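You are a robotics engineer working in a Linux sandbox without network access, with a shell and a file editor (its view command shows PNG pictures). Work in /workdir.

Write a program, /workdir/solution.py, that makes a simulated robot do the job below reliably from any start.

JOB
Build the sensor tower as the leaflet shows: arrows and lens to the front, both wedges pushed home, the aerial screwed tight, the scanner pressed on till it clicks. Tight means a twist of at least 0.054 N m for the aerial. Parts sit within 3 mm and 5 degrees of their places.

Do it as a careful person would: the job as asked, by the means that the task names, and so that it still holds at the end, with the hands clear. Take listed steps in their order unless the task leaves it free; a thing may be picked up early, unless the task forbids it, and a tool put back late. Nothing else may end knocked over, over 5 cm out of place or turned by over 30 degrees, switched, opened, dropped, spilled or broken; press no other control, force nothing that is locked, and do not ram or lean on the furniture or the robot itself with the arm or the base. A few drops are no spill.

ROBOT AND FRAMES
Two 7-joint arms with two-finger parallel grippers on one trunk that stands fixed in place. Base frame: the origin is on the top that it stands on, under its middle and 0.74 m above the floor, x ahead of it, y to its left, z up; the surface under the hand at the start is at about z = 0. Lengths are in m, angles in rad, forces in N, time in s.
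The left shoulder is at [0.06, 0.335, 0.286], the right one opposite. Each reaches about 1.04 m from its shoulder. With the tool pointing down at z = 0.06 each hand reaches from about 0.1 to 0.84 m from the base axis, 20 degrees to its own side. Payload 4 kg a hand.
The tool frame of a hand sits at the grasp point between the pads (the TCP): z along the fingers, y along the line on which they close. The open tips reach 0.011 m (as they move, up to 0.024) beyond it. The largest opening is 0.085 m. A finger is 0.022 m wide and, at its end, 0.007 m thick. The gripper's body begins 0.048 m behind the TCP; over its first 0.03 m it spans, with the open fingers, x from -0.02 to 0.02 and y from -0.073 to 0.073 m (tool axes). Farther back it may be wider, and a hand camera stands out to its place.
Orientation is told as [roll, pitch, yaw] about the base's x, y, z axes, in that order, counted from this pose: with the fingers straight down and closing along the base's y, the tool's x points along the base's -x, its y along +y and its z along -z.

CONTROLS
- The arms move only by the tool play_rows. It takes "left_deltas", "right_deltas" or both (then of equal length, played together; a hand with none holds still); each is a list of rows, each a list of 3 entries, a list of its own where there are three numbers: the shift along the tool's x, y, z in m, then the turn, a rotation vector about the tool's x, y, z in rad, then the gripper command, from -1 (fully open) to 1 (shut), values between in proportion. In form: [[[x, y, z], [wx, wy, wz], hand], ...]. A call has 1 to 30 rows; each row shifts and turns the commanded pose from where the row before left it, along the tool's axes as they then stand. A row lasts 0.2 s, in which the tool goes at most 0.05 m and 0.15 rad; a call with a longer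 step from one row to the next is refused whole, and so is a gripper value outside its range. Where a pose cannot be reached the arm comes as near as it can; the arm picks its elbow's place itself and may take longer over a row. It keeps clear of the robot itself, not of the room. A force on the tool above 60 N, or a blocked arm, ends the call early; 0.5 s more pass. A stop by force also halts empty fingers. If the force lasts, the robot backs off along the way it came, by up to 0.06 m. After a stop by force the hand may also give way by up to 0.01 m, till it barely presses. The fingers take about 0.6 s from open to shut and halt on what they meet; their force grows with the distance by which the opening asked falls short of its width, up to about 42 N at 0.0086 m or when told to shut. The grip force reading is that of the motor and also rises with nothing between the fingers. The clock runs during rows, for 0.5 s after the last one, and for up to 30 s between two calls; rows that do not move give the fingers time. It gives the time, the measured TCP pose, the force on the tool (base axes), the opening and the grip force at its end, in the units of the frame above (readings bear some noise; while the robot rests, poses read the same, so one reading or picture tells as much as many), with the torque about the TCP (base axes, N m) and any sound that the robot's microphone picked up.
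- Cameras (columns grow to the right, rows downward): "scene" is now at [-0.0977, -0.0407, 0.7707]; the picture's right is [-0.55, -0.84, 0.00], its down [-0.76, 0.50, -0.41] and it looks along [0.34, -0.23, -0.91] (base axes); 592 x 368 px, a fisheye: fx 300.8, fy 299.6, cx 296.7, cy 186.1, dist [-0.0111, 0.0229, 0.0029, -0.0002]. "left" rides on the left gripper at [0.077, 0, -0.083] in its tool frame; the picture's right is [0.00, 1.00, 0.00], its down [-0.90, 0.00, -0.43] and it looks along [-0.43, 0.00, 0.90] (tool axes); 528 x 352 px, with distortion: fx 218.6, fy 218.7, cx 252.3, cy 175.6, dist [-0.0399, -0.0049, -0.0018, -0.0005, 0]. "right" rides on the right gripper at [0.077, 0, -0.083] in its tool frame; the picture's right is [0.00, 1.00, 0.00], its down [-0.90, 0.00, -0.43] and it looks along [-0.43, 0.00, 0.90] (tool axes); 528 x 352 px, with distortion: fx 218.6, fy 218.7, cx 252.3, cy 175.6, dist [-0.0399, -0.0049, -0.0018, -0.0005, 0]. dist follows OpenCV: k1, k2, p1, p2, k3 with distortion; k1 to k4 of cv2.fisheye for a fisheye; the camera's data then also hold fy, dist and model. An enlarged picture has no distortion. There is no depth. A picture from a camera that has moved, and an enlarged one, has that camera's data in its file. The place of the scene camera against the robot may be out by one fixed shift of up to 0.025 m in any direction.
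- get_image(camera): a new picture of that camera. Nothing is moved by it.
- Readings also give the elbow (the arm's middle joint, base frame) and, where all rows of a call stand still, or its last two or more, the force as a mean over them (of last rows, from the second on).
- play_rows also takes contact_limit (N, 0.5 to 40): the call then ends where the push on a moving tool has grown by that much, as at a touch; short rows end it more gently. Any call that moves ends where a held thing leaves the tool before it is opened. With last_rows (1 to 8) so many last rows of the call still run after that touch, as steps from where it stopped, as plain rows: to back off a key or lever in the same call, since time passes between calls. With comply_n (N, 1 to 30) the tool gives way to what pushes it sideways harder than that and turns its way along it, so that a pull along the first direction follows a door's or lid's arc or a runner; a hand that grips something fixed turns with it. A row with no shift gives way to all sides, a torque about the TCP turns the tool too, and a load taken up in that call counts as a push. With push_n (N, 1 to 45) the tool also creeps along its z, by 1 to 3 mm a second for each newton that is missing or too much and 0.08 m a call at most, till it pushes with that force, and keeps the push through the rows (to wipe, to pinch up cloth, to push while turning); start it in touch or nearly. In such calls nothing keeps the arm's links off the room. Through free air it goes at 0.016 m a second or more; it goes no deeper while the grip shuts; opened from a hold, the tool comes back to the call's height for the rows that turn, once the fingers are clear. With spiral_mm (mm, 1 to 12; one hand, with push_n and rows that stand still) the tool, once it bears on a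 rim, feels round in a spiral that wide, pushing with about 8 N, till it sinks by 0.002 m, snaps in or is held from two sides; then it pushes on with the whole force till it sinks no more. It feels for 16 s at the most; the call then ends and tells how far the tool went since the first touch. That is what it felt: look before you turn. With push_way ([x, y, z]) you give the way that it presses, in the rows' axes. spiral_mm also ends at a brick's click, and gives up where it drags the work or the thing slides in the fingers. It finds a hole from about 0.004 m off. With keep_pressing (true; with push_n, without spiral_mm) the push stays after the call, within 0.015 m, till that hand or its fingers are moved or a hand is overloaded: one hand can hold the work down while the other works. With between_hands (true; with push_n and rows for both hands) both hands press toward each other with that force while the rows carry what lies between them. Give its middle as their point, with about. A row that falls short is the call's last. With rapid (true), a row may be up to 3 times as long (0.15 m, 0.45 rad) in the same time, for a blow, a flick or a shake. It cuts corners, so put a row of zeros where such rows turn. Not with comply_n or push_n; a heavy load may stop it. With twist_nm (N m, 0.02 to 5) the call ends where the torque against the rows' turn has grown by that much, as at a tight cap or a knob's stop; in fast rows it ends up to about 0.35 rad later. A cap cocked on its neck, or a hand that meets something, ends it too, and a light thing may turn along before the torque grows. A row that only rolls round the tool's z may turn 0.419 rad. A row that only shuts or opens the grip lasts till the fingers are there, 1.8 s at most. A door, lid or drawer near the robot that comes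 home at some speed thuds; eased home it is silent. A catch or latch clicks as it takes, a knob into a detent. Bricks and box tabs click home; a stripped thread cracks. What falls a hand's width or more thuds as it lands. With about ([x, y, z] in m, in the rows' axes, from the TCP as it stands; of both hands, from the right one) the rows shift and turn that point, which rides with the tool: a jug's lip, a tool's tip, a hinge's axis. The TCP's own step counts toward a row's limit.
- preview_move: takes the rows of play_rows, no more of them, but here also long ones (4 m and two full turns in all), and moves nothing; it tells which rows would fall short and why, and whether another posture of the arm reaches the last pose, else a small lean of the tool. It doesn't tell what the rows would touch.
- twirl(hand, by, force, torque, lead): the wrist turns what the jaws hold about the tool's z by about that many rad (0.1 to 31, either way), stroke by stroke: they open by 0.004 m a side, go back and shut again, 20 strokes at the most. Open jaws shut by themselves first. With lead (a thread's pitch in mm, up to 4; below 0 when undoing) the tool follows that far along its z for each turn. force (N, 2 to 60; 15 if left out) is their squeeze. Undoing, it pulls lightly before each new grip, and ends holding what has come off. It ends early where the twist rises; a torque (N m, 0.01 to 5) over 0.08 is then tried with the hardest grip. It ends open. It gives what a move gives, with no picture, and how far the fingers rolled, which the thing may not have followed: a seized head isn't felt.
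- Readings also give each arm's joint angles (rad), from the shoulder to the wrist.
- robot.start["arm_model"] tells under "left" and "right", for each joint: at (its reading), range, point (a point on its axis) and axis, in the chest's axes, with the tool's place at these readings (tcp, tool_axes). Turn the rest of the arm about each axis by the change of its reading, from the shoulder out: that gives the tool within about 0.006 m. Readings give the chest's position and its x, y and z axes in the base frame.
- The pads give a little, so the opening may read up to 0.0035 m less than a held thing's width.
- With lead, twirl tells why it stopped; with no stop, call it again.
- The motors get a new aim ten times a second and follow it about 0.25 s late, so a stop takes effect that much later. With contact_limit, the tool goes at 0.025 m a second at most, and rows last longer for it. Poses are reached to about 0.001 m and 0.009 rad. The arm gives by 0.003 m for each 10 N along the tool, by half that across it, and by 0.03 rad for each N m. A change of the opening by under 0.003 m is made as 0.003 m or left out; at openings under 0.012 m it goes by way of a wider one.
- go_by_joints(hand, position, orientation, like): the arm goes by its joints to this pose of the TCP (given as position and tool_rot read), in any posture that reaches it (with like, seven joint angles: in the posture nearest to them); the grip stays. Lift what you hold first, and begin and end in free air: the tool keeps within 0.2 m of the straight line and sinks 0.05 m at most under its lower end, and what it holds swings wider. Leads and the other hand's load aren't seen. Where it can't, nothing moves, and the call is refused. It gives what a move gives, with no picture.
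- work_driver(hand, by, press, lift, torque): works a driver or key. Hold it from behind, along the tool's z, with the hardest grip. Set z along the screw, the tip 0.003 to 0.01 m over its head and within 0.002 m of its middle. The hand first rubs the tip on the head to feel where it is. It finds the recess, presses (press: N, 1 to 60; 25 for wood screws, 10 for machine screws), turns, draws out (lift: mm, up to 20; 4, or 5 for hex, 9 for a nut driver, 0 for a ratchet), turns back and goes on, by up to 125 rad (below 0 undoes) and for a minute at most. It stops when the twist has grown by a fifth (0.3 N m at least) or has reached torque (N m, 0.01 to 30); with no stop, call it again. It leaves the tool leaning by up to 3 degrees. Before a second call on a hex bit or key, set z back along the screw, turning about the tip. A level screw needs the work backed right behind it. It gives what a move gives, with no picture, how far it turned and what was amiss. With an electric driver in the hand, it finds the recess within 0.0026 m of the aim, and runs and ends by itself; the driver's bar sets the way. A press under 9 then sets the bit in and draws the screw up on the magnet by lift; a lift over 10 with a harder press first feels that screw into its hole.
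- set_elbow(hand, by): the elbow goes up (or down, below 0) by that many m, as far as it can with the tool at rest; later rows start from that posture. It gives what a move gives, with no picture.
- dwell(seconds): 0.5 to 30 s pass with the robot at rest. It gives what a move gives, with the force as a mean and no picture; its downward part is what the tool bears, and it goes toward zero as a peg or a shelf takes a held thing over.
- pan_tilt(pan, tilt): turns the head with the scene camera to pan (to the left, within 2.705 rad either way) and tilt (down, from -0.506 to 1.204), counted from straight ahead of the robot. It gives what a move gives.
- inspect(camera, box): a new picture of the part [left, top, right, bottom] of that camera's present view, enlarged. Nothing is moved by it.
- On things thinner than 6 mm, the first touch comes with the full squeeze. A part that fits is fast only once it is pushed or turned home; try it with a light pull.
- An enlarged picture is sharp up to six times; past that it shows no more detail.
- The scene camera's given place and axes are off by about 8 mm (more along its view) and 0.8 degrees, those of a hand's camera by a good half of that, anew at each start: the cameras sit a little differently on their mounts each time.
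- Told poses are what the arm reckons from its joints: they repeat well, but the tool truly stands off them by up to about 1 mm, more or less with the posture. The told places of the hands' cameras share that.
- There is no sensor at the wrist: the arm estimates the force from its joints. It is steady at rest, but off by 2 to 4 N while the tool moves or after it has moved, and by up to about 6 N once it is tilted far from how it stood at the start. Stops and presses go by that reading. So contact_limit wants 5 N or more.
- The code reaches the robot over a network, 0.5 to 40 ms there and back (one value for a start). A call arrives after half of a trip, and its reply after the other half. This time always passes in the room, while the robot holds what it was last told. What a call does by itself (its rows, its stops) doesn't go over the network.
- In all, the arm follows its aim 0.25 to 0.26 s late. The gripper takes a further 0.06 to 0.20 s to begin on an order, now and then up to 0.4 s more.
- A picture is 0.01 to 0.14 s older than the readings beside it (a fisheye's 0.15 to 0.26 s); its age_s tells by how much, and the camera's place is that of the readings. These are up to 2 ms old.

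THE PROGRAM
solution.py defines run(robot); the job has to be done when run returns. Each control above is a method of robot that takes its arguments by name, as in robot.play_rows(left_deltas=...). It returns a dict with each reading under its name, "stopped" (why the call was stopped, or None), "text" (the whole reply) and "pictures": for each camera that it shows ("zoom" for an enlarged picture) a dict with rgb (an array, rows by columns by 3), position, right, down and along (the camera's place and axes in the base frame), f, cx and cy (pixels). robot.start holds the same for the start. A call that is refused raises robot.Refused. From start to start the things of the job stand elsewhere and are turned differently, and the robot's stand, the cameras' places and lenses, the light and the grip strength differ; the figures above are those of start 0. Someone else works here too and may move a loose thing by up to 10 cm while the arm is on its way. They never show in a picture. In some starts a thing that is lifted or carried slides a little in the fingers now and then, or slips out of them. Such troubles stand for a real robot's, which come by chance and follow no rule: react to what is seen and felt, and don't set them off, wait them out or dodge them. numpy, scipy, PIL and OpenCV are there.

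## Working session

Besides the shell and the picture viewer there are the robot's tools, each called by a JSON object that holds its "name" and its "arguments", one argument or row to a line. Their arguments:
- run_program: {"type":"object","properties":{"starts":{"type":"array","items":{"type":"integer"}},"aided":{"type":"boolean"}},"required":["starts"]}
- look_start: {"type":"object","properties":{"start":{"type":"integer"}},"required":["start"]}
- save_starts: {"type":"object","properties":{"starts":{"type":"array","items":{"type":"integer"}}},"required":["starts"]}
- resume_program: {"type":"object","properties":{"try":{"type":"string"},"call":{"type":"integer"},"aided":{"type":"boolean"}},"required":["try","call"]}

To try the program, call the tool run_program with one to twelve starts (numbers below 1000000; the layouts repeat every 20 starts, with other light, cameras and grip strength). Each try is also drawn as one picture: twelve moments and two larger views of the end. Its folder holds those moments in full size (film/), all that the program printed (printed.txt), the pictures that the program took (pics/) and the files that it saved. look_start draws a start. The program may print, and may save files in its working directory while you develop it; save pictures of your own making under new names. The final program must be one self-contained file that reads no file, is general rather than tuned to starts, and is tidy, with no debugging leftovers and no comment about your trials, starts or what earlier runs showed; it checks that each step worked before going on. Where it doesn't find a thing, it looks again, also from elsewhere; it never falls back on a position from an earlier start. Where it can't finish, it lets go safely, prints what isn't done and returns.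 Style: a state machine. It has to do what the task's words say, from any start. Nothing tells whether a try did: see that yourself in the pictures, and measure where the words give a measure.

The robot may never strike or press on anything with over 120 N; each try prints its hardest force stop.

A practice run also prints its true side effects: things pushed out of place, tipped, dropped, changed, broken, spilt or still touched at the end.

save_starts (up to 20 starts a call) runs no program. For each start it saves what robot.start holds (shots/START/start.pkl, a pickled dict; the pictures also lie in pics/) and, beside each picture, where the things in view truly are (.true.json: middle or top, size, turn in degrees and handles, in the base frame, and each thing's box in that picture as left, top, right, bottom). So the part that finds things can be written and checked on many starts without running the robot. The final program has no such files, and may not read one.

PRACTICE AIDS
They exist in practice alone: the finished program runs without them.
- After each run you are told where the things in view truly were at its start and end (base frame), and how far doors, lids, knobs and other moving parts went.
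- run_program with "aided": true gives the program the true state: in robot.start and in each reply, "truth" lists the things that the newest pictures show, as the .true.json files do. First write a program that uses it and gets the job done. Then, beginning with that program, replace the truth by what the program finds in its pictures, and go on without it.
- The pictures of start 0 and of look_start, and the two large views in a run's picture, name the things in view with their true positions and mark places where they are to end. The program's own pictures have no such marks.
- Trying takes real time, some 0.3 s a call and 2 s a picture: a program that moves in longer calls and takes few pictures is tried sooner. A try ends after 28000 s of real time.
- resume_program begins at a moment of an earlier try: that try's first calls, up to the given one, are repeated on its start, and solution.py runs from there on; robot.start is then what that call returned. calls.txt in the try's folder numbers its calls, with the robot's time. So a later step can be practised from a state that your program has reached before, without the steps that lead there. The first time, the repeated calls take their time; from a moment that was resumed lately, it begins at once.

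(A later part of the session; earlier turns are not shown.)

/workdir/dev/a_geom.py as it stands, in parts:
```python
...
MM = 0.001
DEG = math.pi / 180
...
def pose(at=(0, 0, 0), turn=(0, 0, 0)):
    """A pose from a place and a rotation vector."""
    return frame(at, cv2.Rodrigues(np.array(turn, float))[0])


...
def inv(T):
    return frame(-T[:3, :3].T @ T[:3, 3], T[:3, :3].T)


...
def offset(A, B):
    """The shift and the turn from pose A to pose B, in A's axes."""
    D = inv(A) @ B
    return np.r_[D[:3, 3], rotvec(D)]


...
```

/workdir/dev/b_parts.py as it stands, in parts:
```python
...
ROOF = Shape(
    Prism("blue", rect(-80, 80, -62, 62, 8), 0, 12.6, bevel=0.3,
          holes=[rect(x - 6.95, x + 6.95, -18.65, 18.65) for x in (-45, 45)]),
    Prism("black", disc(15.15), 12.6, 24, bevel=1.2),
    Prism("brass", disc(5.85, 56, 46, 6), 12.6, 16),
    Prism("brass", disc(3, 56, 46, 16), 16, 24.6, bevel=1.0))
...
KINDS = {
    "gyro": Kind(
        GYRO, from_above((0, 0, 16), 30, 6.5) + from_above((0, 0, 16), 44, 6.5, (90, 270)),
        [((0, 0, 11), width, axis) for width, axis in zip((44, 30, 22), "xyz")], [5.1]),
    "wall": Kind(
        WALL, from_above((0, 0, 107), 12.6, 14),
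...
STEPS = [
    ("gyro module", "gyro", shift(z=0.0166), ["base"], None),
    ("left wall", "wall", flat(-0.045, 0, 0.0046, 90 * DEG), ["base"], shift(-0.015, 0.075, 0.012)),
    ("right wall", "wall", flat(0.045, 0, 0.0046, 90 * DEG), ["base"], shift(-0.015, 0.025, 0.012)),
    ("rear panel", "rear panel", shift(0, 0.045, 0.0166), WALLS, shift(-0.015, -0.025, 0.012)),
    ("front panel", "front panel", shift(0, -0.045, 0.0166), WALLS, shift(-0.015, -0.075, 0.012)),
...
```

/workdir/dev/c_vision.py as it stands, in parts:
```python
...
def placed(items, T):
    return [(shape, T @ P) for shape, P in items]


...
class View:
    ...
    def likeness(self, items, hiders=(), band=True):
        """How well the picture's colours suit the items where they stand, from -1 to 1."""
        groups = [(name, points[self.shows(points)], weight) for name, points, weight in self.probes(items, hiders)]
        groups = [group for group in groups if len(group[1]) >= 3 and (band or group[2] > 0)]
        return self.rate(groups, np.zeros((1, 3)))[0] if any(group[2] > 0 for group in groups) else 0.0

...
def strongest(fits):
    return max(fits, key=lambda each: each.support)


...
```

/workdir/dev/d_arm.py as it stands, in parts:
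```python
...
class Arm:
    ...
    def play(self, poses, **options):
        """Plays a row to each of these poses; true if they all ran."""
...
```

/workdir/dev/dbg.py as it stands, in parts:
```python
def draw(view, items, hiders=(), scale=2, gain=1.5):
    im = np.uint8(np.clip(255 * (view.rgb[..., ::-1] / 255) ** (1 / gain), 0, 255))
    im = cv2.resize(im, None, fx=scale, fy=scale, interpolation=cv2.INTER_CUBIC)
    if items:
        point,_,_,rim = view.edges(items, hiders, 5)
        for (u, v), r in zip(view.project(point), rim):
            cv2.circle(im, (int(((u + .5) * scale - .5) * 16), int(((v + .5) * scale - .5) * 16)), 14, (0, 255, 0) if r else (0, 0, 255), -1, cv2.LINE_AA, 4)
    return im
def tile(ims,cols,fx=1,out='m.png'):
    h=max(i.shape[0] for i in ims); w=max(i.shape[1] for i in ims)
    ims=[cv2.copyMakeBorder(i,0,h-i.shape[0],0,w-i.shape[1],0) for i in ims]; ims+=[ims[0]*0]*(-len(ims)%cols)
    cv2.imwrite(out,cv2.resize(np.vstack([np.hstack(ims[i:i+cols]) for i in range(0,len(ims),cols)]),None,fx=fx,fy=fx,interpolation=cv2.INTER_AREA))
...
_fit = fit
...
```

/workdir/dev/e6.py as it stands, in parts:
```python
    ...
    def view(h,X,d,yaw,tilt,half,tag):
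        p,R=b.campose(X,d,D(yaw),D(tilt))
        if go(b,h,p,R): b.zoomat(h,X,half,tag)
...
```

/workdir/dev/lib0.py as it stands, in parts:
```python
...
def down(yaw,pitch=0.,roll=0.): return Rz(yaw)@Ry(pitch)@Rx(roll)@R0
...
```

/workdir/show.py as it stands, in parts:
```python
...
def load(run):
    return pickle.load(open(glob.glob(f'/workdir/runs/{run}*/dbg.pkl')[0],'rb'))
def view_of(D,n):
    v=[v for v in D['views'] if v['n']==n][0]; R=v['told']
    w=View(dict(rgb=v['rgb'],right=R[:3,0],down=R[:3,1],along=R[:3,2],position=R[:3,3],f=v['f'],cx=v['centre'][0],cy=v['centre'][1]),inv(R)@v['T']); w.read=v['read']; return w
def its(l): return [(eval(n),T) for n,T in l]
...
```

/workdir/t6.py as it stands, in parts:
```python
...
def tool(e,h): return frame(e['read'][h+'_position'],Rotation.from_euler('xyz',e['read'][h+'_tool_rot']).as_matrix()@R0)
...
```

View /workdir/m.png

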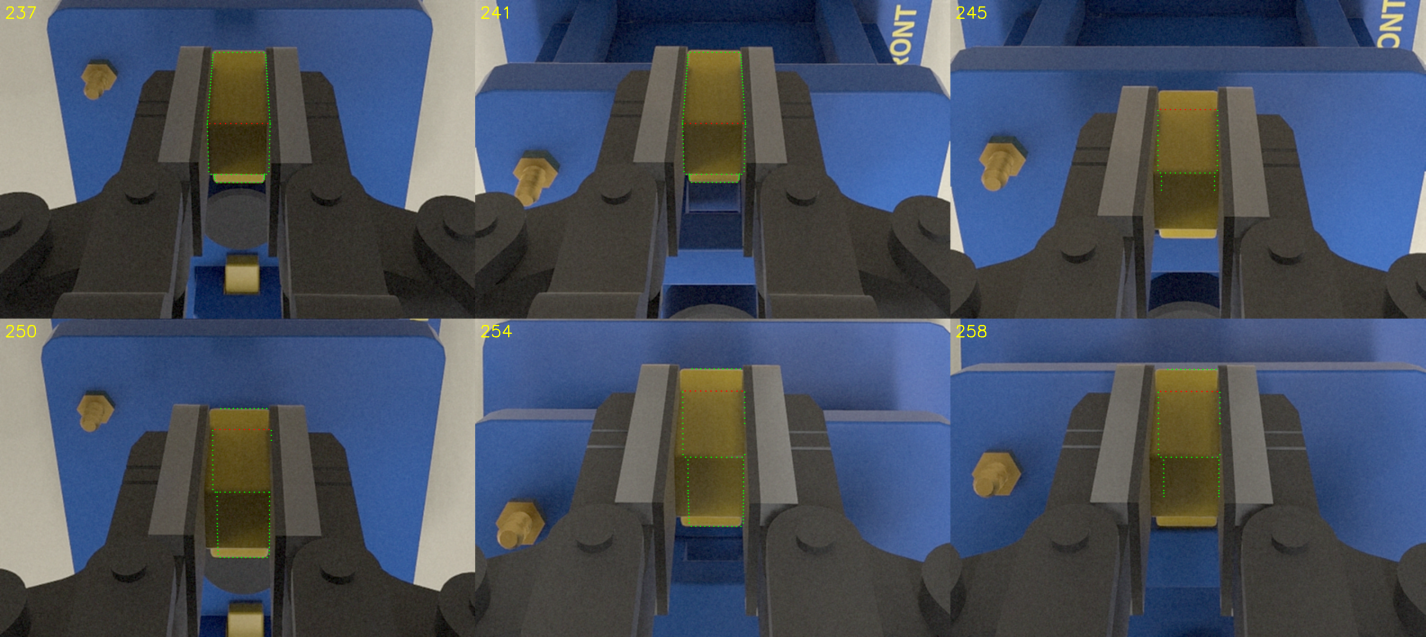

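```bash
cd /workdir; cat dev/c_vision.py; cat dev/dbg.py; grep -l "held" t*.py
```

```text
# ---------------------------------------------------------------- vision
# "Items" are lists of (shape, pose). "Hiders" are items that may stand in the way of the view.

# Ranges of log(red/green), log(green/blue) and log(brightness), counted from those of the table top.
COLOURS = {
    "blue": ((-9, 0.1), (-9, -0.36), (-9, 9)),
    "red": ((0.14, 9), (-0.45, 0.08), (-9, 9)),
    "yellow": ((-0.2, 0.36), (0.4, 9), (-9, 9)),
    "cream": ((-0.15, 0.3), (-0.05, 9), (-0.9, 9)),
    "brass": ((0.05, 0.7), (0.22, 9), (-9, 9)),
    "orange": ((0.2, 9), (0.0, 9), (-9, 9)),
    "wood": ((0.09, 0.5), (0.08, 0.55), (-9, 9)),
    "black": ((-0.25, 0.2), (-0.42, 0.2), (-9, -0.65)),
    "white": ((-0.15, 0.12), (-0.3, 0.1), (-0.5, 9)),
    "grey": ((-0.12, 0.06), (-0.25, -0.035), (-0.7, 9)),
}
Fit = collections.namedtuple("Fit", "T weight support")


def placed(items, T):
    return [(shape, T @ P) for shape, P in items]


def hidden(points, eye, hiders):
    """Which points a hider keeps from the eye."""
    hit = np.zeros(len(points), bool)
    sight = points - eye
    for shape, T in hiders:
        to = apply(T, shape.middle) - eye
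        along = np.clip(sight @ to / (sight * sight).sum(1), 0, 1)
        near = ~hit & (np.linalg.norm(sight * along[:, None] - to, axis=1) < shape.radius)
        if near.any():
            back = inv(T)
            hit[near] = shape.blocks(apply(back, points[near]), apply(back, eye))
    return hit


class View:
    """An undistorted picture, the pose of its camera, and the robot's parts that may be in it."""

    def __init__(self, picture, mount=HERE):
        self.rgb = np.float32(picture["rgb"])
        axes = np.array([picture["right"], picture["down"], picture["along"]], float).T
        self.told = frame(picture["position"], Rotation.from_matrix(axes).as_matrix())
        self.f, self.centre = picture["f"], np.array([picture["cx"], picture["cy"]])
        self.size = np.array(self.rgb.shape[1::-1])
        self.T = self.told @ mount
        self.eye = self.T[:3, 3]
        self.maps, self.robot = {}, []

    def local(self, points):
        return (points - self.eye) @ self.T[:3, :3]

    def project(self, points):
        local = self.local(points)
        return self.centre + self.f * local[..., :2] / np.maximum(local[..., 2:], 1e-3)

    def shows(self, points):
        uv = self.project(points)
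        return np.all((uv > 3) & (uv < self.size - 4), axis=-1)

    def cast(self, uv, height):
        """The points at this height that these pixels show."""
        rays = np.c_[(uv - self.centre) / self.f, np.ones(len(uv))] @ self.T[:3, :3].T
        return self.eye + rays * (height - self.eye[2]) / np.minimum(rays[:, 2:], -1e-3)

    def scale(self, point):
        """The size of a pixel at this point."""
        return np.linalg.norm(point - self.eye) / self.f

    def tones(self):
        """Two hues and the brightness, counted from those of the table top nearby."""
        log = np.log(cv2.GaussianBlur(self.rgb, (0, 0), 1.0) + 4)
        tones = np.dstack([log[..., 0] - log[..., 1], log[..., 1] - log[..., 2], log.mean(2)])
        usual = np.float32([0.08, 0.15, 4.9])
        pale = tones[np.all(np.abs(tones - usual) < (0.2, 0.2, 0.7), axis=2)]
        pale = np.vstack([pale, np.tile(usual, (500, 1))])
        tones -= np.median(pale[pale[:, 2] >= np.median(pale[:, 2])], axis=0)
        small = tones[::8, ::8]
        bare = np.float32(np.all(np.abs(small) < (0.08, 0.07, 0.9), axis=2))
        total = cv2.GaussianBlur(np.dstack([small * bare[..., None], bare]), (0, 0), 7)
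        return tones - cv2.resize(total[..., :3] / (total[..., 3:] + 0.02), tuple(self.size))

    def colour(self, name):
        """A map from -1 to 1 of where this colour is."""
        if name not in self.maps:
            low, high = np.float32(COLOURS[name]).T
            soft = np.float32([0.04, 0.02 if name == "grey" else 0.05, 0.15])
            self.maps[name] = np.clip((np.minimum(self.tones - low, high - self.tones) / soft).min(2), -1, 1)
        return self.maps[name]

    def covered(self, items, colours=COLOURS):
        """A mask of the pixels taken up by the robot and by what has these colours in the items."""
        mask = np.zeros(self.rgb.shape[:2], np.uint8)
        prisms = [(prism, T) for shape, T in items for prism in shape.prisms if prism.colour in colours]
        for prism, T in prisms + [(prism, T) for shape, T in self.robot for prism in shape.prisms]:
            ends = [np.c_[prism.rings[0], np.full(len(prism.rings[0]), z)] for z in (prism.low, prism.high)]
            points = apply(T, np.vstack(ends) @ prism.axes.T)
            if self.local(points)[:, 2].min() > 0.005:
                cv2.fillConvexPoly(mask, cv2.convexHull(np.int32(self.project(points))), 1)
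        return cv2.dilate(mask, np.ones((5, 5), np.uint8)) > 0

    def news(self, colour, known):
        """A map from -1 to 1 of how much each pixel speaks for a thing of this colour besides the known ones."""
        seen = self.colour(colour)
        seen = np.where(self.covered(known), np.maximum(seen, -0.5), seen)
        return np.float32(np.where(self.covered(known, (colour, "grey", "white")), np.minimum(seen, 0.1), seen))

    def edges(self, items, hiders=(), spacing=6):
        """Points on the edges that show, the ways out of the things there, and which are on a silhouette."""
        found, hiders = [], [*hiders, *self.robot]
        for k, (shape, T) in enumerate(items):
            eye = apply(inv(T), self.eye)
            point, run, out, rim = shape.outline(spacing * self.scale(apply(T, shape.middle)), eye)
            point, run, out = apply(T, point), run @ T[:3, :3].T, out @ T[:3, :3].T
            sight = unit(self.eye - point)
            good = self.shows(point) & (np.abs((run * sight).sum(1)) < 0.96)
            good[good] = ~hidden((point + MM * sight)[good], self.eye, [*items[:k], *items[k + 1:], *hiders])
            found.append((point[good], run[good], out[good], rim[good]))
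        return [np.concatenate(column) for column in zip(*found)]

    def steps(self, uv, normal, reach):
        """The places and weights of the four clearest steps of colour across each of these pixels."""
        across = np.arange(-reach - 3, reach + 4, 1.0)
        profile = 0
        for aside in (-3, -1.5, 0, 1.5, 3):
            at = np.float32((uv + aside * normal[:, ::-1] * (1, -1))[:, None] + across[:, None] * normal[:, None])
            profile += cv2.remap(self.rgb, at[..., 0], at[..., 1], cv2.INTER_LINEAR, None, cv2.BORDER_REPLICATE) / 5
        slope = ndimage.gaussian_filter1d(profile, 1.0, axis=1, order=1)
        level = ndimage.gaussian_filter1d(profile, 2.0, axis=1)
        hue = np.cross(slope, unit(level + 10))
        size = np.sqrt((slope ** 2).sum(2) + 3 * (hue ** 2).sum(2))
        a, b, c = size[:, 2:-4], size[:, 3:-3], size[:, 4:-2]
        contrast = b / (level[:, 3:-3].mean(2) + 30)
        weight = np.where((b > a) & (b >= c), contrast ** 2 / (contrast ** 2 + 0.04 ** 2), 0)
        at = across[3:-3] + np.clip(0.5 * (a - c) / (a - 2 * b + c - 1e-9), -0.5, 0.5)
        best = np.argsort(-weight, axis=1)[:, :4]
        return np.take_along_axis(at, best, 1), np.take_along_axis(weight, best, 1)

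    def pulls(self, items, T, span, hiders):
        """For each point on the edges of the items in the frame T: how it moves across its edge as the frame
        moves, the steps of colour near it, and whether it is on a silhouette."""
        point, run, _, rim = self.edges(placed(items, T), hiders)
        if len(point) < 4:
            return np.zeros((0, 6)), np.zeros((0, 4)), np.zeros((0, 4)), np.zeros(0)
        uv, local = self.project(point), self.local(point)
        normal = unit(self.project(point + 1e-4 * run) - uv)[:, ::-1] * (1, -1)
        pull = np.c_[normal, -(normal * local[:, :2]).sum(1) / local[:, 2]] * self.f / local[:, 2:]
        pull = pull @ self.T[:3, :3].T @ T[:3, :3]
        return np.c_[pull, np.cross(apply(inv(T), point), pull)], *self.steps(uv, normal, span), rim

    def probes(self, items, hiders=()):
        """Groups of (colour, points, weight): the faces that show, and a band round the first item."""
        points, colours, hiders = [], [], [*hiders, *self.robot]
        for k, (shape, T) in enumerate(items):
            point, normal, colour = shape.skin
            eye = apply(inv(T), self.eye)
            good = (normal * unit(eye - point)).sum(1) > 0.25
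            good &= (colour != "grey") | (normal @ T[2, :3] > 0.7)
            point, colour = (point + 0.02 * MM * normal)[good], colour[good]
            good = ~shape.blocks(point, eye)
            good &= ~hidden(apply(T, point), self.eye, [*items[:k], *items[k + 1:], *hiders])
            points.append(apply(T, point[good]))
            colours.append(colour[good])
        points, colours = np.vstack(points), np.concatenate(colours)
        shape, T = items[0]
        groups = [(name, points[colours == name], 1.0 if name == shape.colour else 0.25)
                  for name in np.unique(colours) if np.sum(colours == name) >= 3]
        eye = apply(inv(T), self.eye)
        point, _, out, rim = shape.outline(shape.radius / 6, eye)
        band = (point + out * (2 * MM + shape.radius / 25))[rim]
        beyond = band + unit(band - eye) * 2 * shape.radius
        band = apply(T, band[~shape.blocks(beyond, eye)])
        return groups + [(shape.colour, band[~hidden(band, self.eye, [*items[1:], *hiders])], -0.7)]

    def rate(self, groups, shifts, mask=None):
        """How well the colours suit the probes, from -1 to 1, at each of these shifts."""
        total = np.zeros(len(shifts))
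        for name, points, weight in groups:
            points = points[::1 + len(points) // 120]
            if len(points):
                uv = np.float32(self.project(points + shifts[:, None]))
                found = self.colour(name) if mask is None else np.where(mask, np.float32(0), self.colour(name))
                total += weight * cv2.remap(found, uv[..., 0], uv[..., 1], cv2.INTER_LINEAR).mean(1)
        return total / sum(abs(weight) for _, _, weight in groups)

    def likeness(self, items, hiders=(), band=True):
        """How well the picture's colours suit the items where they stand, from -1 to 1."""
        groups = [(name, points[self.shows(points)], weight) for name, points, weight in self.probes(items, hiders)]
        groups = [group for group in groups if len(group[1]) >= 3 and (band or group[2] > 0)]
        return self.rate(groups, np.zeros((1, 3)))[0] if any(group[2] > 0 for group in groups) else 0.0

    def guesses(self, items, yaws, allowed, mask):
        """The best scores and poses of the items, standing on the table where that is allowed, by colour alone."""
        shape = items[0][0]
        marked = np.uint8((self.colour(shape.colour) > 0) & ~mask)
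        marked = cv2.morphologyEx(marked, cv2.MORPH_OPEN, np.ones((3, 3), np.uint8))
        pitch = min(max(2.5 * MM, shape.radius / 12), 8 * MM)
        spots = self.cast(np.argwhere(marked)[:, ::-1], shape.middle[2])[:, :2]
        spots = np.unique(np.round(spots[allowed(spots)] / pitch), axis=0)
        rated = []
        for group in patches(spots, int(shape.radius / 2 / pitch), (0.25 * shape.radius / pitch) ** 2):
            shifts = np.c_[(group - group.mean(0)) * pitch, np.zeros(len(group))]
            for yaw in yaws:
                T = flat(*group.mean(0) * pitch, 0, yaw * DEG) @ shift(*-shape.middle[:2])
                score = self.rate(self.probes(placed(items, T)), shifts, mask)
                rated.append((score.max(), shift(*shifts[score.argmax()]) @ T))
        return distinct(rated, 4, 0.1, shape.radius / 2, 25 * DEG)


def distinct(rated, count, least, distance, angle):
    """The best of these pairs of a score and a pose, each this far from the others."""
    chosen = []
    for score, T in sorted(rated, key=lambda pair: -pair[0]):
        if len(chosen) < count and score > least:
            if all(np.any(np.array(apart(T, B)) > (distance, angle)) for _, B in chosen):
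                chosen.append((score, T))
    return chosen


def fit(views, items, start, slack, reach, hiders=()):
    """Moves the items' common frame from `start` till their edges lie on those of the pictures.
    `slack` is how far it may be off in each of its six ways; `reach` how far off an edge is looked for."""
    T, slack = start, np.array(slack)
    pixels = max(4.0, reach / views[0].scale(apply(start @ items[0][1], items[0][0].middle)))
    for span in np.geomspace(pixels, 3, 2 + int(math.log2(pixels / 3))).round():
        J, at, strength, rim = map(np.concatenate, zip(*(view.pulls(items, T, span, hiders) for view in views)))
        if len(J) < 8:
            return Fit(start, np.zeros((6, 6)), 0.0)
        prior, step = np.diag(slack ** -2.0), np.zeros(6)
        for spread in np.geomspace(span / 2, max(0.7, span / 6), 10):
            share = strength * np.exp(-0.5 * ((at - (J @ step)[:, None]) / spread) ** 2)
            total = share.sum(1)
            trust = 0.3 * total / (total + 0.3) * strength.max(1) / spread ** 2
            weight = J.T @ (J * trust[:, None])
            wish = J.T @ (trust * (share * at).sum(1) / (total + 1e-9))
            step = np.linalg.solve(weight + prior, wish - prior @ offset(start, T))
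        T = moved(T, step)
    support = np.average(np.minimum(total / 0.4, 1), weights=(0.3 + rim) * np.linalg.norm(J * slack, axis=1))
    return Fit(T, weight, support)


def strongest(fits):
    return max(fits, key=lambda each: each.support)


def patches(cells, margin, least):
    """Splits grid cells into connected patches, each grown by a margin; small ones are left out."""
    if not len(cells):
        return []
    corner = cells.min(0) - margin - 1
    cells = np.int32(cells - corner)
    grid = np.zeros(cells.max(0) + margin + 2, bool)
    grid[tuple(cells.T)] = True
    labels, count = ndimage.label(ndimage.binary_dilation(grid, iterations=margin))
    sizes = ndimage.sum_labels(grid, labels, range(1, count + 1))
    found = [np.argwhere(labels == k + 1) + corner for k in np.argsort(-sizes)[:8] if sizes[k] >= least]
    return [patch[::1 + len(patch) // 4000] for patch in found]


class Heap:
    """Tries a shape in all ways on top of the known things, to explain what else the pictures show."""

    PITCH, CELLS = 0.003, 600  # the grid of the known things' heights, centred on the robot
    FACES = [turn(x=angle * DEG) for angle in (0, 90, 180, 270)] + [turn(y=angle * DEG) for angle in (90, 270)]

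    def __init__(self, views, shape, known):
        self.views, self.shape, self.chance = views, shape, np.random.default_rng(0)
        self.heights = np.zeros((self.CELLS, self.CELLS))
        points = np.vstack([apply(T, (FOOT if each is COLUMN else each).cloud) for each, T in known])
        np.maximum.at(self.heights, self.cells(points), points[:, 2])
        self.heights = ndimage.minimum_filter(self.heights, 3)
        skins = [(prism.colour, prism.skin(shape.radius / 6)) for prism in shape.prisms if prism.solid]
        self.skins = {colour: np.vstack([skin for name, skin in skins if name == colour]) - np.r_[shape.middle, 0, 0, 0]
                      for colour, _ in skins}
        self.feet = np.vstack([shape.wire - shape.middle, *(skin[:, :3] for skin in self.skins.values())])
        self.maps = [{colour: view.news(colour, known) for colour in self.skins} for view in views]

    def cells(self, points):
        cells = np.clip(np.int32(points[..., :2] / self.PITCH + self.CELLS / 2), 0, self.CELLS - 1)
        return cells[..., 0], cells[..., 1]

    def lay(self, R, spots):
        """Lowers the shape, in each of these turns, over each of these spots; gives its middles and the scores."""
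        middles = np.c_[spots, np.zeros(len(spots))]
        feet = self.feet @ R.transpose(0, 2, 1) + middles[:, None]
        middles[:, 2] = (self.heights[self.cells(feet)] - feet[..., 2]).max(1)
        score = np.zeros(len(R))
        for colour, skin in self.skins.items():
            points, normals = skin[:, :3] @ R.transpose(0, 2, 1) + middles[:, None], skin[:, 3:] @ R.transpose(0, 2, 1)
            telling = (normals[..., 2] > 0.5) | (colour != "grey")
            for view, maps in zip(self.views, self.maps):
                uv = np.float32(view.project(points))
                facing = np.maximum((normals @ unit(view.eye - middles)[..., None])[..., 0], 0) * telling
                score += (facing * cv2.remap(maps[colour], uv[..., 0], uv[..., 1], cv2.INTER_LINEAR)).sum(1)
        return middles, 4 * score / len(self.views) / sum(map(len, self.skins.values()))

    def guesses(self, centre, reach):
        """The best scores and poses about this far from the centre, refined by trial from many first turns."""
        found, size = [], self.shape.radius
        for face, yaw in itertools.product(self.FACES, range(0, 360, 30)):
            R, spot, score = (turn(z=yaw * DEG) @ face)[:3, :3], np.array(centre[:2]), -np.inf
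            steps = [(0.05, reach / 2, min(1000, 100 + int(20 * (reach / size) ** 2)))]
            steps += [(0.3 * part, 0.25 * size * part, 40) for part in np.geomspace(1, 0.06, 14)]
            for angle, distance, count in steps:
                turns = Rotation.from_rotvec(self.chance.normal(0, angle, (count, 3)) * self.chance.random((count, 1)))
                turns = turns.as_matrix() @ R
                middles, scores = self.lay(turns, spot + self.chance.normal(0, distance, (count, 2)))
                k = scores.argmax()
                if scores[k] > score:
                    R, spot, score, middle = turns[k], middles[k, :2], scores[k], middles[k]
            found.append((score, frame(middle, R) @ shift(*-self.shape.middle)))
        trace_heap(found)  #DBG
        return distinct(found, 20, 0.03, size / 8, 10 * DEG)
def draw(view, items, hiders=(), scale=2, gain=1.5):
    im = np.uint8(np.clip(255 * (view.rgb[..., ::-1] / 255) ** (1 / gain), 0, 255))
    im = cv2.resize(im, None, fx=scale, fy=scale, interpolation=cv2.INTER_CUBIC)
    if items:
        point,_,_,rim = view.edges(items, hiders, 5)
        for (u, v), r in zip(view.project(point), rim):
            cv2.circle(im, (int(((u + .5) * scale - .5) * 16), int(((v + .5) * scale - .5) * 16)), 14, (0, 255, 0) if r else (0, 0, 255), -1, cv2.LINE_AA, 4)
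    return im
def tile(ims,cols,fx=1,out='m.png'):
    h=max(i.shape[0] for i in ims); w=max(i.shape[1] for i in ims)
    ims=[cv2.copyMakeBorder(i,0,h-i.shape[0],0,w-i.shape[1],0) for i in ims]; ims+=[ims[0]*0]*(-len(ims)%cols)
    cv2.imwrite(out,cv2.resize(np.vstack([np.hstack(ims[i:i+cols]) for i in range(0,len(ims),cols)]),None,fx=fx,fy=fx,interpolation=cv2.INTER_AREA))
def P6(T): return np.round(np.r_[T[:3,3]*1e3,Rotation.from_matrix(T[:3,:3]).as_euler('xyz',degrees=True)],1)
def O6(A,B):
    o=offset(A,B); return np.round(np.r_[o[:3]*1e3,o[3:]/DEG],2)
np.set_printoptions(suppress=True,precision=2,linewidth=170)
import pickle, os, time
_LOG = []; _HELD = []; _VIEWS = []; _FITS = []; _STATES = []; _CALLS = [0]
_NAMES = {id(v): k for k, v in list(globals().items()) if isinstance(v, Shape)}
_NAMES.update({id(v): 'MARKS[%s]' % _NAMES[id(k)] for k, v in MARKS.items()})
_fingers = fingers
def fingers(gap_mm):
    s = _fingers(gap_mm); _NAMES[id(s)] = 'fingers(%d)' % gap_mm; return s
def name_of(shape): return _NAMES.get(id(shape), '?')
def note(*a):
    line = ' '.join(str(x) for x in a).replace('np.float64', '').replace('np.float32', '')
    if _LOG is not None and os.environ.get('OFFLINE'): print(line)
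    else: open('notes.txt', 'a').write(line + '\n')
def trace_call(link, control, args):
    _CALLS[0] += 1; r = link.reply
    h = args.get('hand') or ('left' if 'left_deltas' in args else 'right')
    rows = args.get(h + '_deltas')
    extra = {k: v for k, v in args.items() if k not in ('hand', 'position', 'orientation', 'like') and 'deltas' not in k}
    known = ('t:', 'left_', 'right_', 'chest', 'head pan', 'truth', 'left joints', 'right joints')
    other = [l[:110] for l in r['text'].split('\n') if not l.startswith(known)]
    keys = [(k, r[k]) for k in r if not k.startswith(('left_', 'right_', 'chest', 'head pan', 'truth', 'text', 'pictures', 'stopped', 'left joints', 'right joints')) and k != 't']
    note(f"      #{_CALLS[0]} t={r['t']} {control} {h} {len(rows) if rows else ''} {extra or ''} p={np.round(np.array(r[h+'_position'])*1e3,1)} F={r[h+'_ft_force']} gap={r[h+'_finger_gap']} gf={r[h+'_grip_force']}", other or '', keys or '', list(r.get('pictures', {})) or '')
def trace_view(link, camera, view, reply):
    _CALLS[0] += 1; view.number = _CALLS[0]
    _VIEWS.append(dict(n=view.number, camera=camera, told=view.told, T=view.T, f=view.f, centre=view.centre, rgb=np.uint8(view.rgb), truth=reply.get("truth"), read={k: v for k, v in link.reply.items() if k not in ('pictures', 'text', 'arm_model')}))
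    note(f"      #{_CALLS[0]} view {camera} f={view.f:.0f}")
_fit = fit
def fit(views, items, start, slack, reach, hiders=()):
    found = _fit(views, items, start, slack, reach, hiders)
    nm = lambda its: [(name_of(s), T) for s, T in its]
    if len(views) == 1 and len(_FITS) < 6000: _FITS.append(dict(n=getattr(views[0], 'number', 0), items=nm(items), start=start, slack=slack, reach=reach, hiders=nm([*hiders, *views[0].robot]), T=found.T, support=found.support))
    return found
_HUNTS = []
def trace_heap(found): note('   heap', np.round(sorted([s for s, _ in found])[::-1][:40:4], 2))
_hunt = Sight.hunt
def _traced_hunt(self, views, part, centre, reach):
    global _FITS
    nm = lambda its: [(name_of(s), T) for s, T in its]
    keep, _FITS = _FITS, []
    score, T = _hunt(self, views, part, centre, reach); _FITS = keep
    _HUNTS.append(dict(views=[v.number for v in views], robot=[nm(v.robot) for v in views], name=part.name, centre=centre, reach=reach, things=nm(self.world.things(part)), base=self.world.base, T=T))
    truth = [v for v in _VIEWS if v['n'] == views[0].number and v['truth']]
    if truth: note('   found', T is not None and np.round(apply(T, part.shape.middle) * 1e3), T is not None and round(lean_of(T) / DEG), 'truth', [(t['centre'], t['tilt']) for t in truth[0]['truth'] if part.name.split()[-1] in t['name'] and 'holder' not in t['name']])
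    return score, T
Sight.hunt = _traced_hunt
DROPS = {}
def _induce(job, where):
    """test aid: lets the part fall at a chance moment"""
    plan = getattr(job, '_drops', None)
    if plan is None:
        rng = job._rng = np.random.default_rng(int(abs(job.world.base[0, 3]) * 1e4) + DROPS.get('seed', 0))
        plan = job._drops = {p.name: rng.choice(DROPS.get('where', ['lift', 'carry', 'carry', 'lower', 'lower'])) for p in job.world.parts if rng.random() < DROPS.get(p.name.split()[-1], DROPS.get('p', 0))}
        note('drop plan', plan)
    if plan.get(job.part.name) != where: return
    del plan[job.part.name]; rng, arm = job._rng, job.arm
    if where == 'lift': job.ease((shift(z=rng.uniform(0.015, 0.05)) @ arm.aim, 0.004), limit=15)
    if where == 'carry':
        load = [(job.part.shape, job.hold)]
        path = [arm.q] + job.world.route(arm, job.world.posture(arm, job.goal.over @ inv(job.hold), job.plan.place.swivel), arm.gap, job.part, load)
        L = np.array([np.abs(b - a)[:4].max() for a, b in zip(path, path[1:])]); k = rng.choice(len(L), p=L / L.sum())
        for q in path[1:k + 1] + [path[k] + (path[k + 1] - path[k]) * rng.uniform(0.1, 1)]: job.swing(arm, q)
    if where == 'lower':
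        job.measure(); P = line(job.goal.over, job.goal.near, 0.001); job.ease((P[rng.integers(len(P))] @ inv(job.hold), 0.005))
    arm.set_gap(job.plan.grip.width + 0.012); arm.stand(3); arm.set_gap(0)
    raise Trouble(f'INDUCED drop of the {job.part.name} in {where}')
def _mislead(job, where):
    """test aid: acts as if the base or the holder had been moved"""
    w, rng = job.world, job._rng
    def free(T, shape, others):
        return clearance(bare(apply(T, shape.wire)), [o for o in others if o[0] is not TABLE]) > 0.005
    if where == 'carry' and job.goal.turn is not None and job.part.name in DROPS.get('base', ()) and not getattr(job.part, '_m', 0):
        job.part._m = 1
        for _ in range(200):
            a = rng.uniform(0, 6.3); d = rng.uniform(0.02, 0.1)
            T = shift(d * math.cos(a), d * math.sin(a)) @ w.base @ turn(z=rng.normal(0, 0.1))
            if free(T, BASE, w.around(job.part)) and w.posture(job.arm, T @ inv(w.base) @ job.goal.over @ inv(job.hold)) is not None:
                note('!! MISLED base', O6(w.base, T)); w.base = T; job.goal = w.seat(job.part, job.goal.turn, T); break
def _wrap(name):
    plain = getattr(Job, name)
    def state(self):
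        if DROPS: _induce(self, name); _mislead(self, name)
        return plain(self)
    state.__name__ = name; setattr(Job, name, state)
for _n in ('lift', 'carry', 'lower'): _wrap(_n)
def _snapshot(job):
    w = job.world
    return dict(calls=_CALLS[0], world={k: getattr(w, k) for k in ('table', 'leaflet', 'holder', 'base')},
                parts=[{k: v for k, v in vars(p).items() if k not in ('kind', 'shape', 'seat', 'mates', 'doubts')} for p in w.parts],
                arms=[dict(aim=a.aim, mount=a.mount, grip=a.grip, lens=a.lens) for a in job.arms], arm=job.arm and job.arm.name,
                sight=dict(head=job.sight.head, mount=job.sight.mount))
def trace_state(job, state):
    note(f"== {state.__name__} {job.part and job.part.name} call {_CALLS[0]} t={job.link.reply['t']}")
    if state.__name__ == 'choose': _STATES.append(_snapshot(job))
def resumed(job):
    if not RESUME: return None
    s = [s for s in pickle.load(open(f'/workdir/runs/{RESUME[0]}/dbg.pkl', 'rb'))['states'] if s['calls'] == RESUME[1]][-1]
    vars(job.world).update(s['world']); vars(job.sight).update(s['sight']); _CALLS[0] = s['calls']
    for p, d in zip(job.world.parts, s['parts']): vars(p).update(d)
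    for a, d in zip(job.arms, s['arms']): vars(a).update(d)
    job.arm = {a.name: a for a in job.arms}.get(s['arm'])
    return job.choose
def trace_held(view, arm, part, hold, touch, hiders):
    _HELD.append(dict(n=view.number, name=part.name, tool=view.tool, gap=arm.gap, hold=hold, touch=touch, hiders=[(name_of(s), T) for s, T in hiders + view.robot]))
def trace_trouble(job, trouble):
    if not isinstance(trouble, Trouble):
        import traceback; note(traceback.format_exc())
    try:
        t = job.link.robot.start.get('truth') is not None and job.link.robot.get_image(camera='scene')['truth']
        if t:
            _CALLS[0] += 1
            for x in (t['things'] if isinstance(t, dict) else t):
                if job.part is None or job.part.name.split()[-1] in x['name'] or 'base' in x['name']: note('      truth', x['name'], x['centre'], x['yaw'], x['tilt'], x['foot_top_z'])
    except Exception as e: note('truth failed', e)
RESUME = None
_run = run
def run(robot):
    first = dict(robot.start)
    if RESUME:
        first = pickle.load(open(f'/workdir/runs/{RESUME[0]}/dbg.pkl', 'rb'))['start']
        for k in ('arm_model', 'pictures'): robot.start[k] = first[k]
    t = time.process_time()
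    try: _run(robot)
    finally:
        pickle.dump(dict(views=_VIEWS, fits=_FITS, states=_STATES, held=_HELD, hunts=_HUNTS, start=first), open('dbg.pkl', 'wb'))
        print('calls', _CALLS[0], 'cpu %.0f' % (time.process_time() - t))
t21.py
t22.py
t23.py
t25.py
t26.py
t27.py
t6.py
t8.py
th.py
```

```bash
cd /workdir; for f in th.py t25.py t26.py t27.py off.py; do echo "--- $f"; cat $f; done; for r in runs/02[3-8]*/; do grep -H -E "^   held " $r/notes.txt | awk -v r=$r '{s=$0; gsub(/[\[\]]/," ",s); split(s,a," "); z=a[6]; p=a[8]; if (z>1.5||z<-1.5||p>3||p<-3) print r, a[3], a[4], a[5], a[6], a[8]}'; done | wc -l
```

```text
--- th.py
exec(open('/workdir/show.py').read().replace("__name__=='__main__'","0"))
def cases(run):
    D=load(run); out=[]; last=None
    for line_ in open(glob.glob(f'/workdir/runs/{run}*/notes.txt')[0]):
        if line_.startswith('== grasp'): last=None
        if ' view ' in line_: n=int(line_.split()[0][1:])
        if line_.startswith('   held'):
            f=[f for f in D['fits'] if f['n']==n][0]
            if last is None: last=its(f['items'])[0]
            hid=its(f['hiders']); hid=hid+[(PALM,f['start'])]
            out.append((n,view_of(D,n),last[0],last[1],f['start'],hid))
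    return out
--- t25.py
exec(open('show.py').read().split("if __name__")[0])
SH={s[0]:KINDS[s[1]].shape for s in STEPS}
ims=[]
for a in sys.argv[1:]:
    run,n=a.split(':'); n=int(n); D=load(run); h=[h for h in D['held'] if h['n']==n][0]
    v=view_of(D,n); T=h['tool']@h['hold']; hid=its(h['hiders'])
    f=v.fit([(AERIAL,HERE)],T,[.0003,.0015,.0003,.003,.003,1e-4] if 0 else [.001,.001,.0002,.002,.002,1e-4],0.002,hid); print(f.support,O6(T,f.T))
    for it in ([],[(SH[h['name']],f.T)]):
        im=draw(v,it,hid,scale=5,gain=2.6); c=int(v.project(apply(T,AERIAL.middle))[0]*5)
        ims.append(im[:,c-130:c+130].copy())
tile(ims,6,0.9)
--- t26.py
exec(open('show.py').read().split("if __name__")[0])
# rectify onto the tool's y-z plane through the aerial's axis, and print silhouette radii
ims=[]
for a in sys.argv[1:]:
    run,n=a.split(':'); n=int(n); D=load(run); h=[h for h in D['held'] if h['n']==n][0]
    v=view_of(D,n); T=h['tool']@h['hold']
    z=np.arange(92,-8,-0.08); y=np.arange(-9,9,0.08)
    Y,Z=np.meshgrid(y,z)
    P=T[:3,3]+Z[...,None]*MM*T[:3,2]+Y[...,None]*MM*h['tool'][:3,1]
    uv=np.float32(v.project(P)); im=cv2.remap(v.rgb,uv[...,0],uv[...,1],cv2.INTER_CUBIC)
    im=np.uint8(np.clip(255*(np.maximum(im[...,::-1],0)/255)**(1/2.4),0,255)).copy()
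    for zz in (0,13,36,40,80,85): cv2.line(im,(0,int((92-zz)/.08)),(20,int((92-zz)/.08)),(0,255,255),1); cv2.putText(im,str(zz),(0,int((92-zz)/.08)-3),0,.4,(0,255,255))
    for yy in (-4,0,4): cv2.line(im,(int((yy+9)/.08),0),(int((yy+9)/.08),260),(0,255,0),1)
    ims.append(im); print(np.round(apply(inv(h['tool']),T[:3,3])*1e3,2), np.round(apply(inv(h['tool']),v.eye)*1e3,1))
tile(ims,6,1)
--- t27.py
exec(open('t21.py').read().split("if __name__=='__main__'")[0])
def fits(view,h,hold):
    sh=SH[h['name']]; hiders=its(h['hiders']); tool=h['tool']; down=-tool[2,:3]
    pivot=pose(h['touch'],(0,math.atan2(down[0],down[2]),0)); items=[(sh,inv(pivot)@hold)]
    def fit(fall,pitch,play):
        start=tool@pivot@pose((0,0,fall*MM),(0,pitch*DEG,0))
        slack=np.array([play[0],1.5,play[1],0.7,play[2],3 if sh is ROOF else 0.4])
        found=view.fit(items,start,slack*np.repeat([MM,DEG],3),0.003,hiders)
        return view.fit(items,found.T,np.array([30,10,30,0.1,30,1])*1e-7,MM,hiders)
    h0=fit(0,0,(0.15,0.15,0.15))
    h1=max((fit(f,0,(0.3,2,0.15)) for f in (-3,0,3,6,9,12,15)),key=lambda f:f.support)
    h2=max((fit(f,p,(2,3,5)) for f in (0,5,10) for p in (-15,-7,0,7,15)),key=lambda f:f.support)
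    return [(f.support,O6(tool@pivot,f.T)) for f in (h0,h1,h2)],pivot
if __name__=='__main__':
  rows=collections.defaultdict(list)
  for run in sys.argv[1:]:
    D=load(run); prev=None
    for h in D['held']:
        first=prev is None or prev['name']!=h['name'] or h['n']-prev['n']>8; prev=h
        if not first: continue
        v=view_of(D,h['n']); out=[]
        ((s0,o0),(s1,o1),(s2,o2)),pv=fits(v,h,h['hold'])
        out+=[s0,s1,s2,o1[2],o0[3]]
        ((s0,o0),(s1,o1),(s2,o2)),pv=fits(v,h,pv@pose((0,0,-3*MM),(0,10*DEG,0))@inv(pv)@h['hold'])
        out+=[max(s0,s1),s2,o2[4]+10]
        rows[h['name'].replace('left ','').replace('right ','')].append(out)
  for k,r in rows.items():
    r=np.array(r); print(k); 
    print('  s1',r[:,1]); print('  fall',r[:,3]); print('  roll',r[:,4]); print('  free gain',r[:,2]-r[:,:2].max(1)); print('  turned: gain',r[:,6]-r[:,5]); print('  turned: err',r[:,7])
--- off.py
# offline helper: rebuild a Job at a `choose` snapshot
exec(open('/workdir/show.py').read().split("if __name__")[0])
class FakeRobot:
    class Refused(Exception): pass
def job_at(D, calls, read=None):
    r=FakeRobot(); r.start=D['start']; job=Job(r)
    s=[s for s in D['states'] if s['calls']==calls][-1]
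    vars(job.world).update(s['world']); vars(job.sight).update(s['sight'])
    for p,d in zip(job.world.parts,s['parts']): vars(p).update(d)
    for a,d in zip(job.arms,s['arms']): vars(a).update(d)
    job.arm={a.name:a for a in job.arms}.get(s['arm'])
    v=[v for v in D['views'] if v['n']<=(read or calls)][-1]; job.link.reply=v['read']
    return job
55
```

```bash
cd /workdir; cat > t43.py <<'E'
import glob,re,sys
for r in sorted(glob.glob('runs/02[0-9]*/notes.txt')):
    st='';last=''
    L=open(r).read().split('\n')
    for i,l in enumerate(L):
        if l.startswith('=='): st=' '.join(l.split()[1:-3])
        if ' view ' in l: n=l.split()[0][1:]
        if l.startswith('   held'):
            a=[float(x) for x in re.findall(r'-?\d+\.?\d*',l)]
            if abs(a[3])>1.5 or abs(a[5])>3:
                g=[x for x in L[i-2:i] if 'guess' in x or 'turned' in x]
                gg=re.findall(r'-?\d+\.?\d*',g[0])[:2] if g else ''
                print(r[5:-10],n,st,gg,a[0],'x',a[1],'z',a[3],'p',a[5])
E
python t43.py
```

```text
020_start0 70 lower left wall ['0.73', '0.1'] 0.73 x 0.1 z 14.28 p 0.46
020_start0 74 lower left wall ['0.86', '0.19'] 0.86 x 0.19 z 2.83 p 0.09
020_start0 114 lower rear panel ['0.88', '-0.26'] 0.88 x -0.26 z 4.89 p -0.03
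020_start4 122 lower rear panel ['0.95', '-0.26'] 0.95 x -0.26 z 2.22 p 0.14
020_start4 239 slide_in left wedge ['0.79', '0.31'] 0.93 x -1.35 z -0.23 p 3.43
020_start4 273 slide_in right wedge ['0.75', '0.14'] 0.91 x -5.99 z 5.12 p 4.88
020_start4 276 slide_in right wedge ['0.6', '-1.03'] 0.77 x 2.06 z 2.38 p -11.4
020_start4 288 lower right wedge ['0.58', '-2.16'] 0.87 x 3.03 z -7.2 p 8.68
020_start4 296 slide_in right wedge ['0.77', '-0.51'] 0.92 x -1.89 z 1.03 p 4.35
020_start5 71 lower left wall ['0.91', '0.13'] 0.91 x 0.13 z 4.45 p 0.07
020_start5 247 lower right wedge ['0.6', '-0.48'] 0.94 x -0.36 z 1.46 p 3.62
020_start5 329 press_on scanner ['0.78', '-0.02'] 0.78 x -0.02 z -2.58 p -0.19
022_start10 70 lower left wall ['0.87', '0.2'] 0.87 x 0.2 z 2.88 p 0.26
022_start11 205 lower left wedge ['0.92', '0.31'] 0.92 x 0.31 z 0.27 p 3.31
022_start6 241 lower right wedge ['0.88', '0.21'] 0.88 x 0.21 z -0.09 p 3.4
022_start7 272 lower aerial ['0.67', '-0.1'] 0.67 x -0.1 z 2.29 p -0.42
022_start9 114 lower rear panel ['0.95', '0.18'] 0.95 x 0.18 z 1.86 p 0.16
022_start9 345 grasp aerial ['0.55', '-0.03'] 0.55 x -0.03 z 1.74 p -0.16
025_start13 71 lower left wall ['0.55', '0.9'] 0.9 x -0.02 z 9.36 p -0.01
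025_start13 160 sink rear panel ['0.75', '0.85'] 0.85 x 0.24 z -1.61 p -0.07
025_start13 163 sink rear panel ['0.83', '0.83'] 0.98 x 0.32 z 1.55 p -1.94
025_start13 180 lower front panel ['0.69', '0.94'] 0.94 x -0.15 z 3.47 p -0.03
025_start13 303 set_down left wedge ['0.32', '0.8'] 0.8 x -0.28 z -1.61 p -0.05
025_start15 139 lower front panel ['0.49', '0.87'] 0.87 x 0.12 z 5.19 p 0.05
025_start15 260 lower left wedge ['0.5', '0.71'] 0.71 x -0.31 z 2.81 p 0.07
025_start15 264 lower left wedge ['0.57', '0.73'] 0.73 x -0.3 z 3.2 p 0.04
025_start15 268 slide_in left wedge ['0.63', '0.8'] 0.8 x 0.02 z 12.91 p -0.0
025_start16 426 lower aerial ['0.31', '0.62'] 0.62 x -0.07 z 14.97 p -0.03
025_start16 430 lower aerial ['0.49', '0.8'] 0.8 x -0.06 z 10.32 p -0.03
025_start17 283 slide_in right wedge ['0.56', '0.81'] 0.81 x -0.25 z 15.88 p -0.06
025_start17 316 lower aerial ['0.4', '0.63'] 0.63 x -0.17 z 12.62 p -0.02
025_start17 324 set_down aerial ['0.49', '0.62'] 0.62 x 0.15 z 9.12 p 0.04
026_start101 308 set_down front panel ['0.45', '0.67'] 0.67 x 0.22 z 2.4 p 0.9
026_start103 290 set_down right wedge ['0.68', '0.93'] 0.93 x -0.54 z 1.87 p -0.32
026_start108 182 lower front panel ['0.42', '0.6'] 0.75 x -0.09 z 12.05 p -26.83
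026_start108 187 lower front panel ['0.61', '0.72'] 0.72 x -0.2 z 13.68 p 0.02
026_start108 197 sink front panel ['0.5', '0.53'] 0.84 x 1.95 z 8.61 p 27.1
026_start108 203 sink front panel ['0.44', '0.55'] 0.93 x -0.04 z 3.39 p 21.21
026_start108 206 sink front panel ['0.57', '0.79'] 0.97 x 1.55 z -4.17 p 6.05
026_start108 212 sink front panel ['0.42', '0.49'] 0.98 x 0.1 z -2.45 p 13.84
026_start108 320 slide_in left wedge ['0.66', '0.71'] 0.97 x 1.63 z -2.06 p 1.21
026_start113 97 lower right wall ['0.67', '0.89'] 0.89 x 0.03 z 2.56 p 0.02
026_start113 183 lower front panel ['0.67', '0.9'] 0.9 x -0.37 z 4.2 p -0.02
026_start114 208 lower left wedge ['0.46', '0.66'] 0.99 x -0.81 z 4.76 p 5.79
026_start114 248 slide_in right wedge ['0.61', '0.76'] 0.76 x -0.21 z 14.46 p -0.01
026_start116 211 lower right wall ['0.64', '0.81'] 0.81 x -0.63 z -3.46 p -0.09
026_start116 215 lower right wall ['0.78', '0.88'] 0.88 x -0.61 z 2.76 p -0.05
026_start118 105 lower left wall ['0.6', '0.91'] 0.91 x -0.08 z 4.79 p -0.03
026_start118 135 sink right wall ['0.55', '0.83'] 0.83 x 0.06 z 2.66 p -0.01
026_start119 353 set_down left wedge ['0.57', '0.89'] 0.89 x -0.26 z 1.74 p 0.0
026_start119 396 set_down left wedge ['0.59', '0.91'] 0.91 x 1.06 z 3.6 p -0.15
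026_start119 413 lower left wedge ['0.63', '0.75'] 0.75 x 0.06 z 1.68 p 0.15
026_start119 421 slide_in left wedge ['0.64', '0.71'] 0.99 x 0.67 z -1.69 p 1.44
026_start119 453 slide_in right wedge ['0.7', '0.64'] 0.96 x 1.82 z -1.65 p 0.03
027_start120 114 lower rear panel ['0.54', '0.82'] 0.82 x 0.15 z 21.04 p 0.02
027_start120 263 set_down rear panel ['0.36', '0.38'] 0.73 x 1.49 z -1.66 p -31.76
027_start120 394 lower front panel ['0.75', '0.94'] 0.94 x 0.02 z -1.84 p 0.01
027_start120 578 set_down left wedge ['0.65', '0.92'] 0.92 x -0.13 z 2.36 p -0.26
027_start122 71 lower left wall ['0.59', '0.91'] 0.91 x -0.08 z 10.52 p 0.01
027_start122 134 lower rear panel ['0.54', '0.9'] 0.9 x 0.08 z 20.79 p -0.0
027_start125 165 lower rear panel ['0.92', '0.96'] 0.96 x 0.0 z 3.25 p 0.0
027_start125 382 lower right wedge ['0.32', '0.94'] 0.94 x -0.06 z 13.63 p -0.05
027_start127 345 lower right wedge ['0.47', '0.64'] 0.92 x 1.7 z -1.53 p -1.26
027_start129 335 lower aerial ['0.35', '0.67'] 0.67 x -0.17 z 15.54 p -0.04
027_start129 351 set_down aerial ['0.51', '0.87'] 0.87 x -0.05 z 13.61 p -0.07
028_start132 281 lower aerial ['0.74', '0.76'] 0.9 x 1.76 z -2.24 p -2.12
028_start140 215 slide_in left wedge ['0.62', '0.62'] 0.9 x -3.71 z 2.38 p 11.32
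028_start142 49 lower gyro module ['0.7', '0.83'] 0.83 x 0.25 z -1.52 p 0.07
028_start142 163 lower camera ['0.47', '0.79'] 0.79 x -0.23 z 2.97 p -0.05
028_start142 273 lower aerial ['0.49', '0.67'] 0.89 x 3.26 z -1.91 p -1.02
028_start146 245 lower right wedge ['0.76', '0.95'] 0.95 x -0.09 z -1.52 p 0.05
028_start150 241 lower right wedge ['0.74', '0.8'] 0.8 x 0.0 z 15.84 p -0.0
028_start150 250 lower right wedge ['0.5', '0.51'] 0.82 x -1.52 z 9.19 p -23.38
```

```bash
cd /workdir; cat > t44.py <<'E'
exec(open('show.py').read().split("if __name__")[0])
SH={s[0]:KINDS[s[1]].shape for s in STEPS}
def cands(view,h):
    sh=SH[h['name']]; hiders=its(h['hiders']); tool=h['tool']; down=-tool[2,:3]
    pivot=tool@pose(h['touch'],(0,math.atan2(down[0],down[2]),0)); items=[(sh,inv(pivot)@tool@h['hold'])]
    def attempt(fall,pitch,play):
        slack = np.array([play[0], 1.5, play[1], 0.7, play[2], 3 if sh is ROOF else 0.4])
        start = pivot @ pose((0, 0, fall * MM), (0, pitch * DEG, 0))
        near = _fit([view], items, start, slack * np.repeat([MM, DEG], 3), 0.003, hiders)
        return _fit([view], items, near.T, np.array([30, 10, 30, 0.1, 30, 1]) * 1e-7, MM, hiders)
    kept = attempt(0, 0, (0.15, 0.15, 0.15))
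    slid = strongest(attempt(fall, 0, (0.3, 2, 0.15)) for fall in range(-3, 19, 3))
    turned = strongest(attempt(fall, pitch, (2, 3, 5)) for fall in (0, 5, 10) for pitch in range(-28, 29, 7))
    return [(f,offset(pivot,f.T),view.likeness(placed(items,f.T),hiders),placed(items,f.T)) for f in (kept,slid,turned)],hiders
if __name__=='__main__':
  ims=[]
  for a in sys.argv[1:]:
    run,n=a.split(':'); n=int(n); D=load(run+'/'); h=[h for h in D['held'] if h['n']==n][0]
    v=view_of(D,n); C,hid=cands(v,h)
    print(a,h['name'],' | '.join('%.2f L%.2f z%.1f p%.0f'%(f.support,L,o[2]/MM,o[4]/DEG) for f,o,L,_ in C))
    for k in (None,0,1,2):
        im=draw(v,[] if k is None else C[k][3],hid,scale=2,gain=2.0); c=im.shape[1]//2
        ims.append(im[:,c-85:c+85].copy()); cv2.putText(ims[-1],a[4:] if k is None else 'kst'[k],(2,20),0,.5,(0,255,255),1)
  tile(ims,12,0.7)
E
sed -i 's#/workdir/runs/{run}\*/dbg.pkl#/workdir/runs/{run}*/dbg.pkl#' show.py
python t44.py 025_start15:268 025_start17:283 026_start114:248 027_start125:382 028_start140:215 028_start150:241
```

```text
Traceback (most recent call last):
  File "/workdir/t44.py", line 18, in <module>
    run,n=a.split(':'); n=int(n); D=load(run+'/'); h=[h for h in D['held'] if h['n']==n][0]
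                                    ~~~~^^^^^^^^^
  File "<string>", line 9, in load
IndexError: list index out of range
```

```bash
cd /workdir; sed -i "s#load(run+'/')#load(run)#" t44.py
python t44.py 025_start15:268 025_start17:283 026_start114:248 027_start125:382 028_start140:215 028_start150:241
```

```text
025_start15:268 left wedge 0.63 L1.00 z-0.1 p-0 | 0.80 L0.87 z12.9 p-0 | 0.94 L1.00 z-4.9 p3
025_start17:283 right wedge 0.56 L1.00 z0.0 p0 | 0.81 L0.85 z15.9 p-0 | 0.97 L1.00 z-1.5 p2
026_start114:248 right wedge 0.61 L1.00 z0.1 p0 | 0.76 L0.20 z14.5 p-0 | 0.91 L0.90 z1.0 p12
027_start125:382 right wedge 0.32 L0.33 z0.0 p-0 | 0.94 L0.93 z13.6 p-0 | 0.94 L1.00 z7.8 p34
028_start140:215 left wedge 0.62 L1.00 z0.1 p0 | 0.62 L1.00 z-0.5 p-0 | 0.90 L1.00 z2.4 p11
028_start150:241 right wedge 0.74 L0.94 z0.0 p0 | 0.80 L0.51 z15.8 p-0 | 0.95 L1.00 z2.8 p8
```

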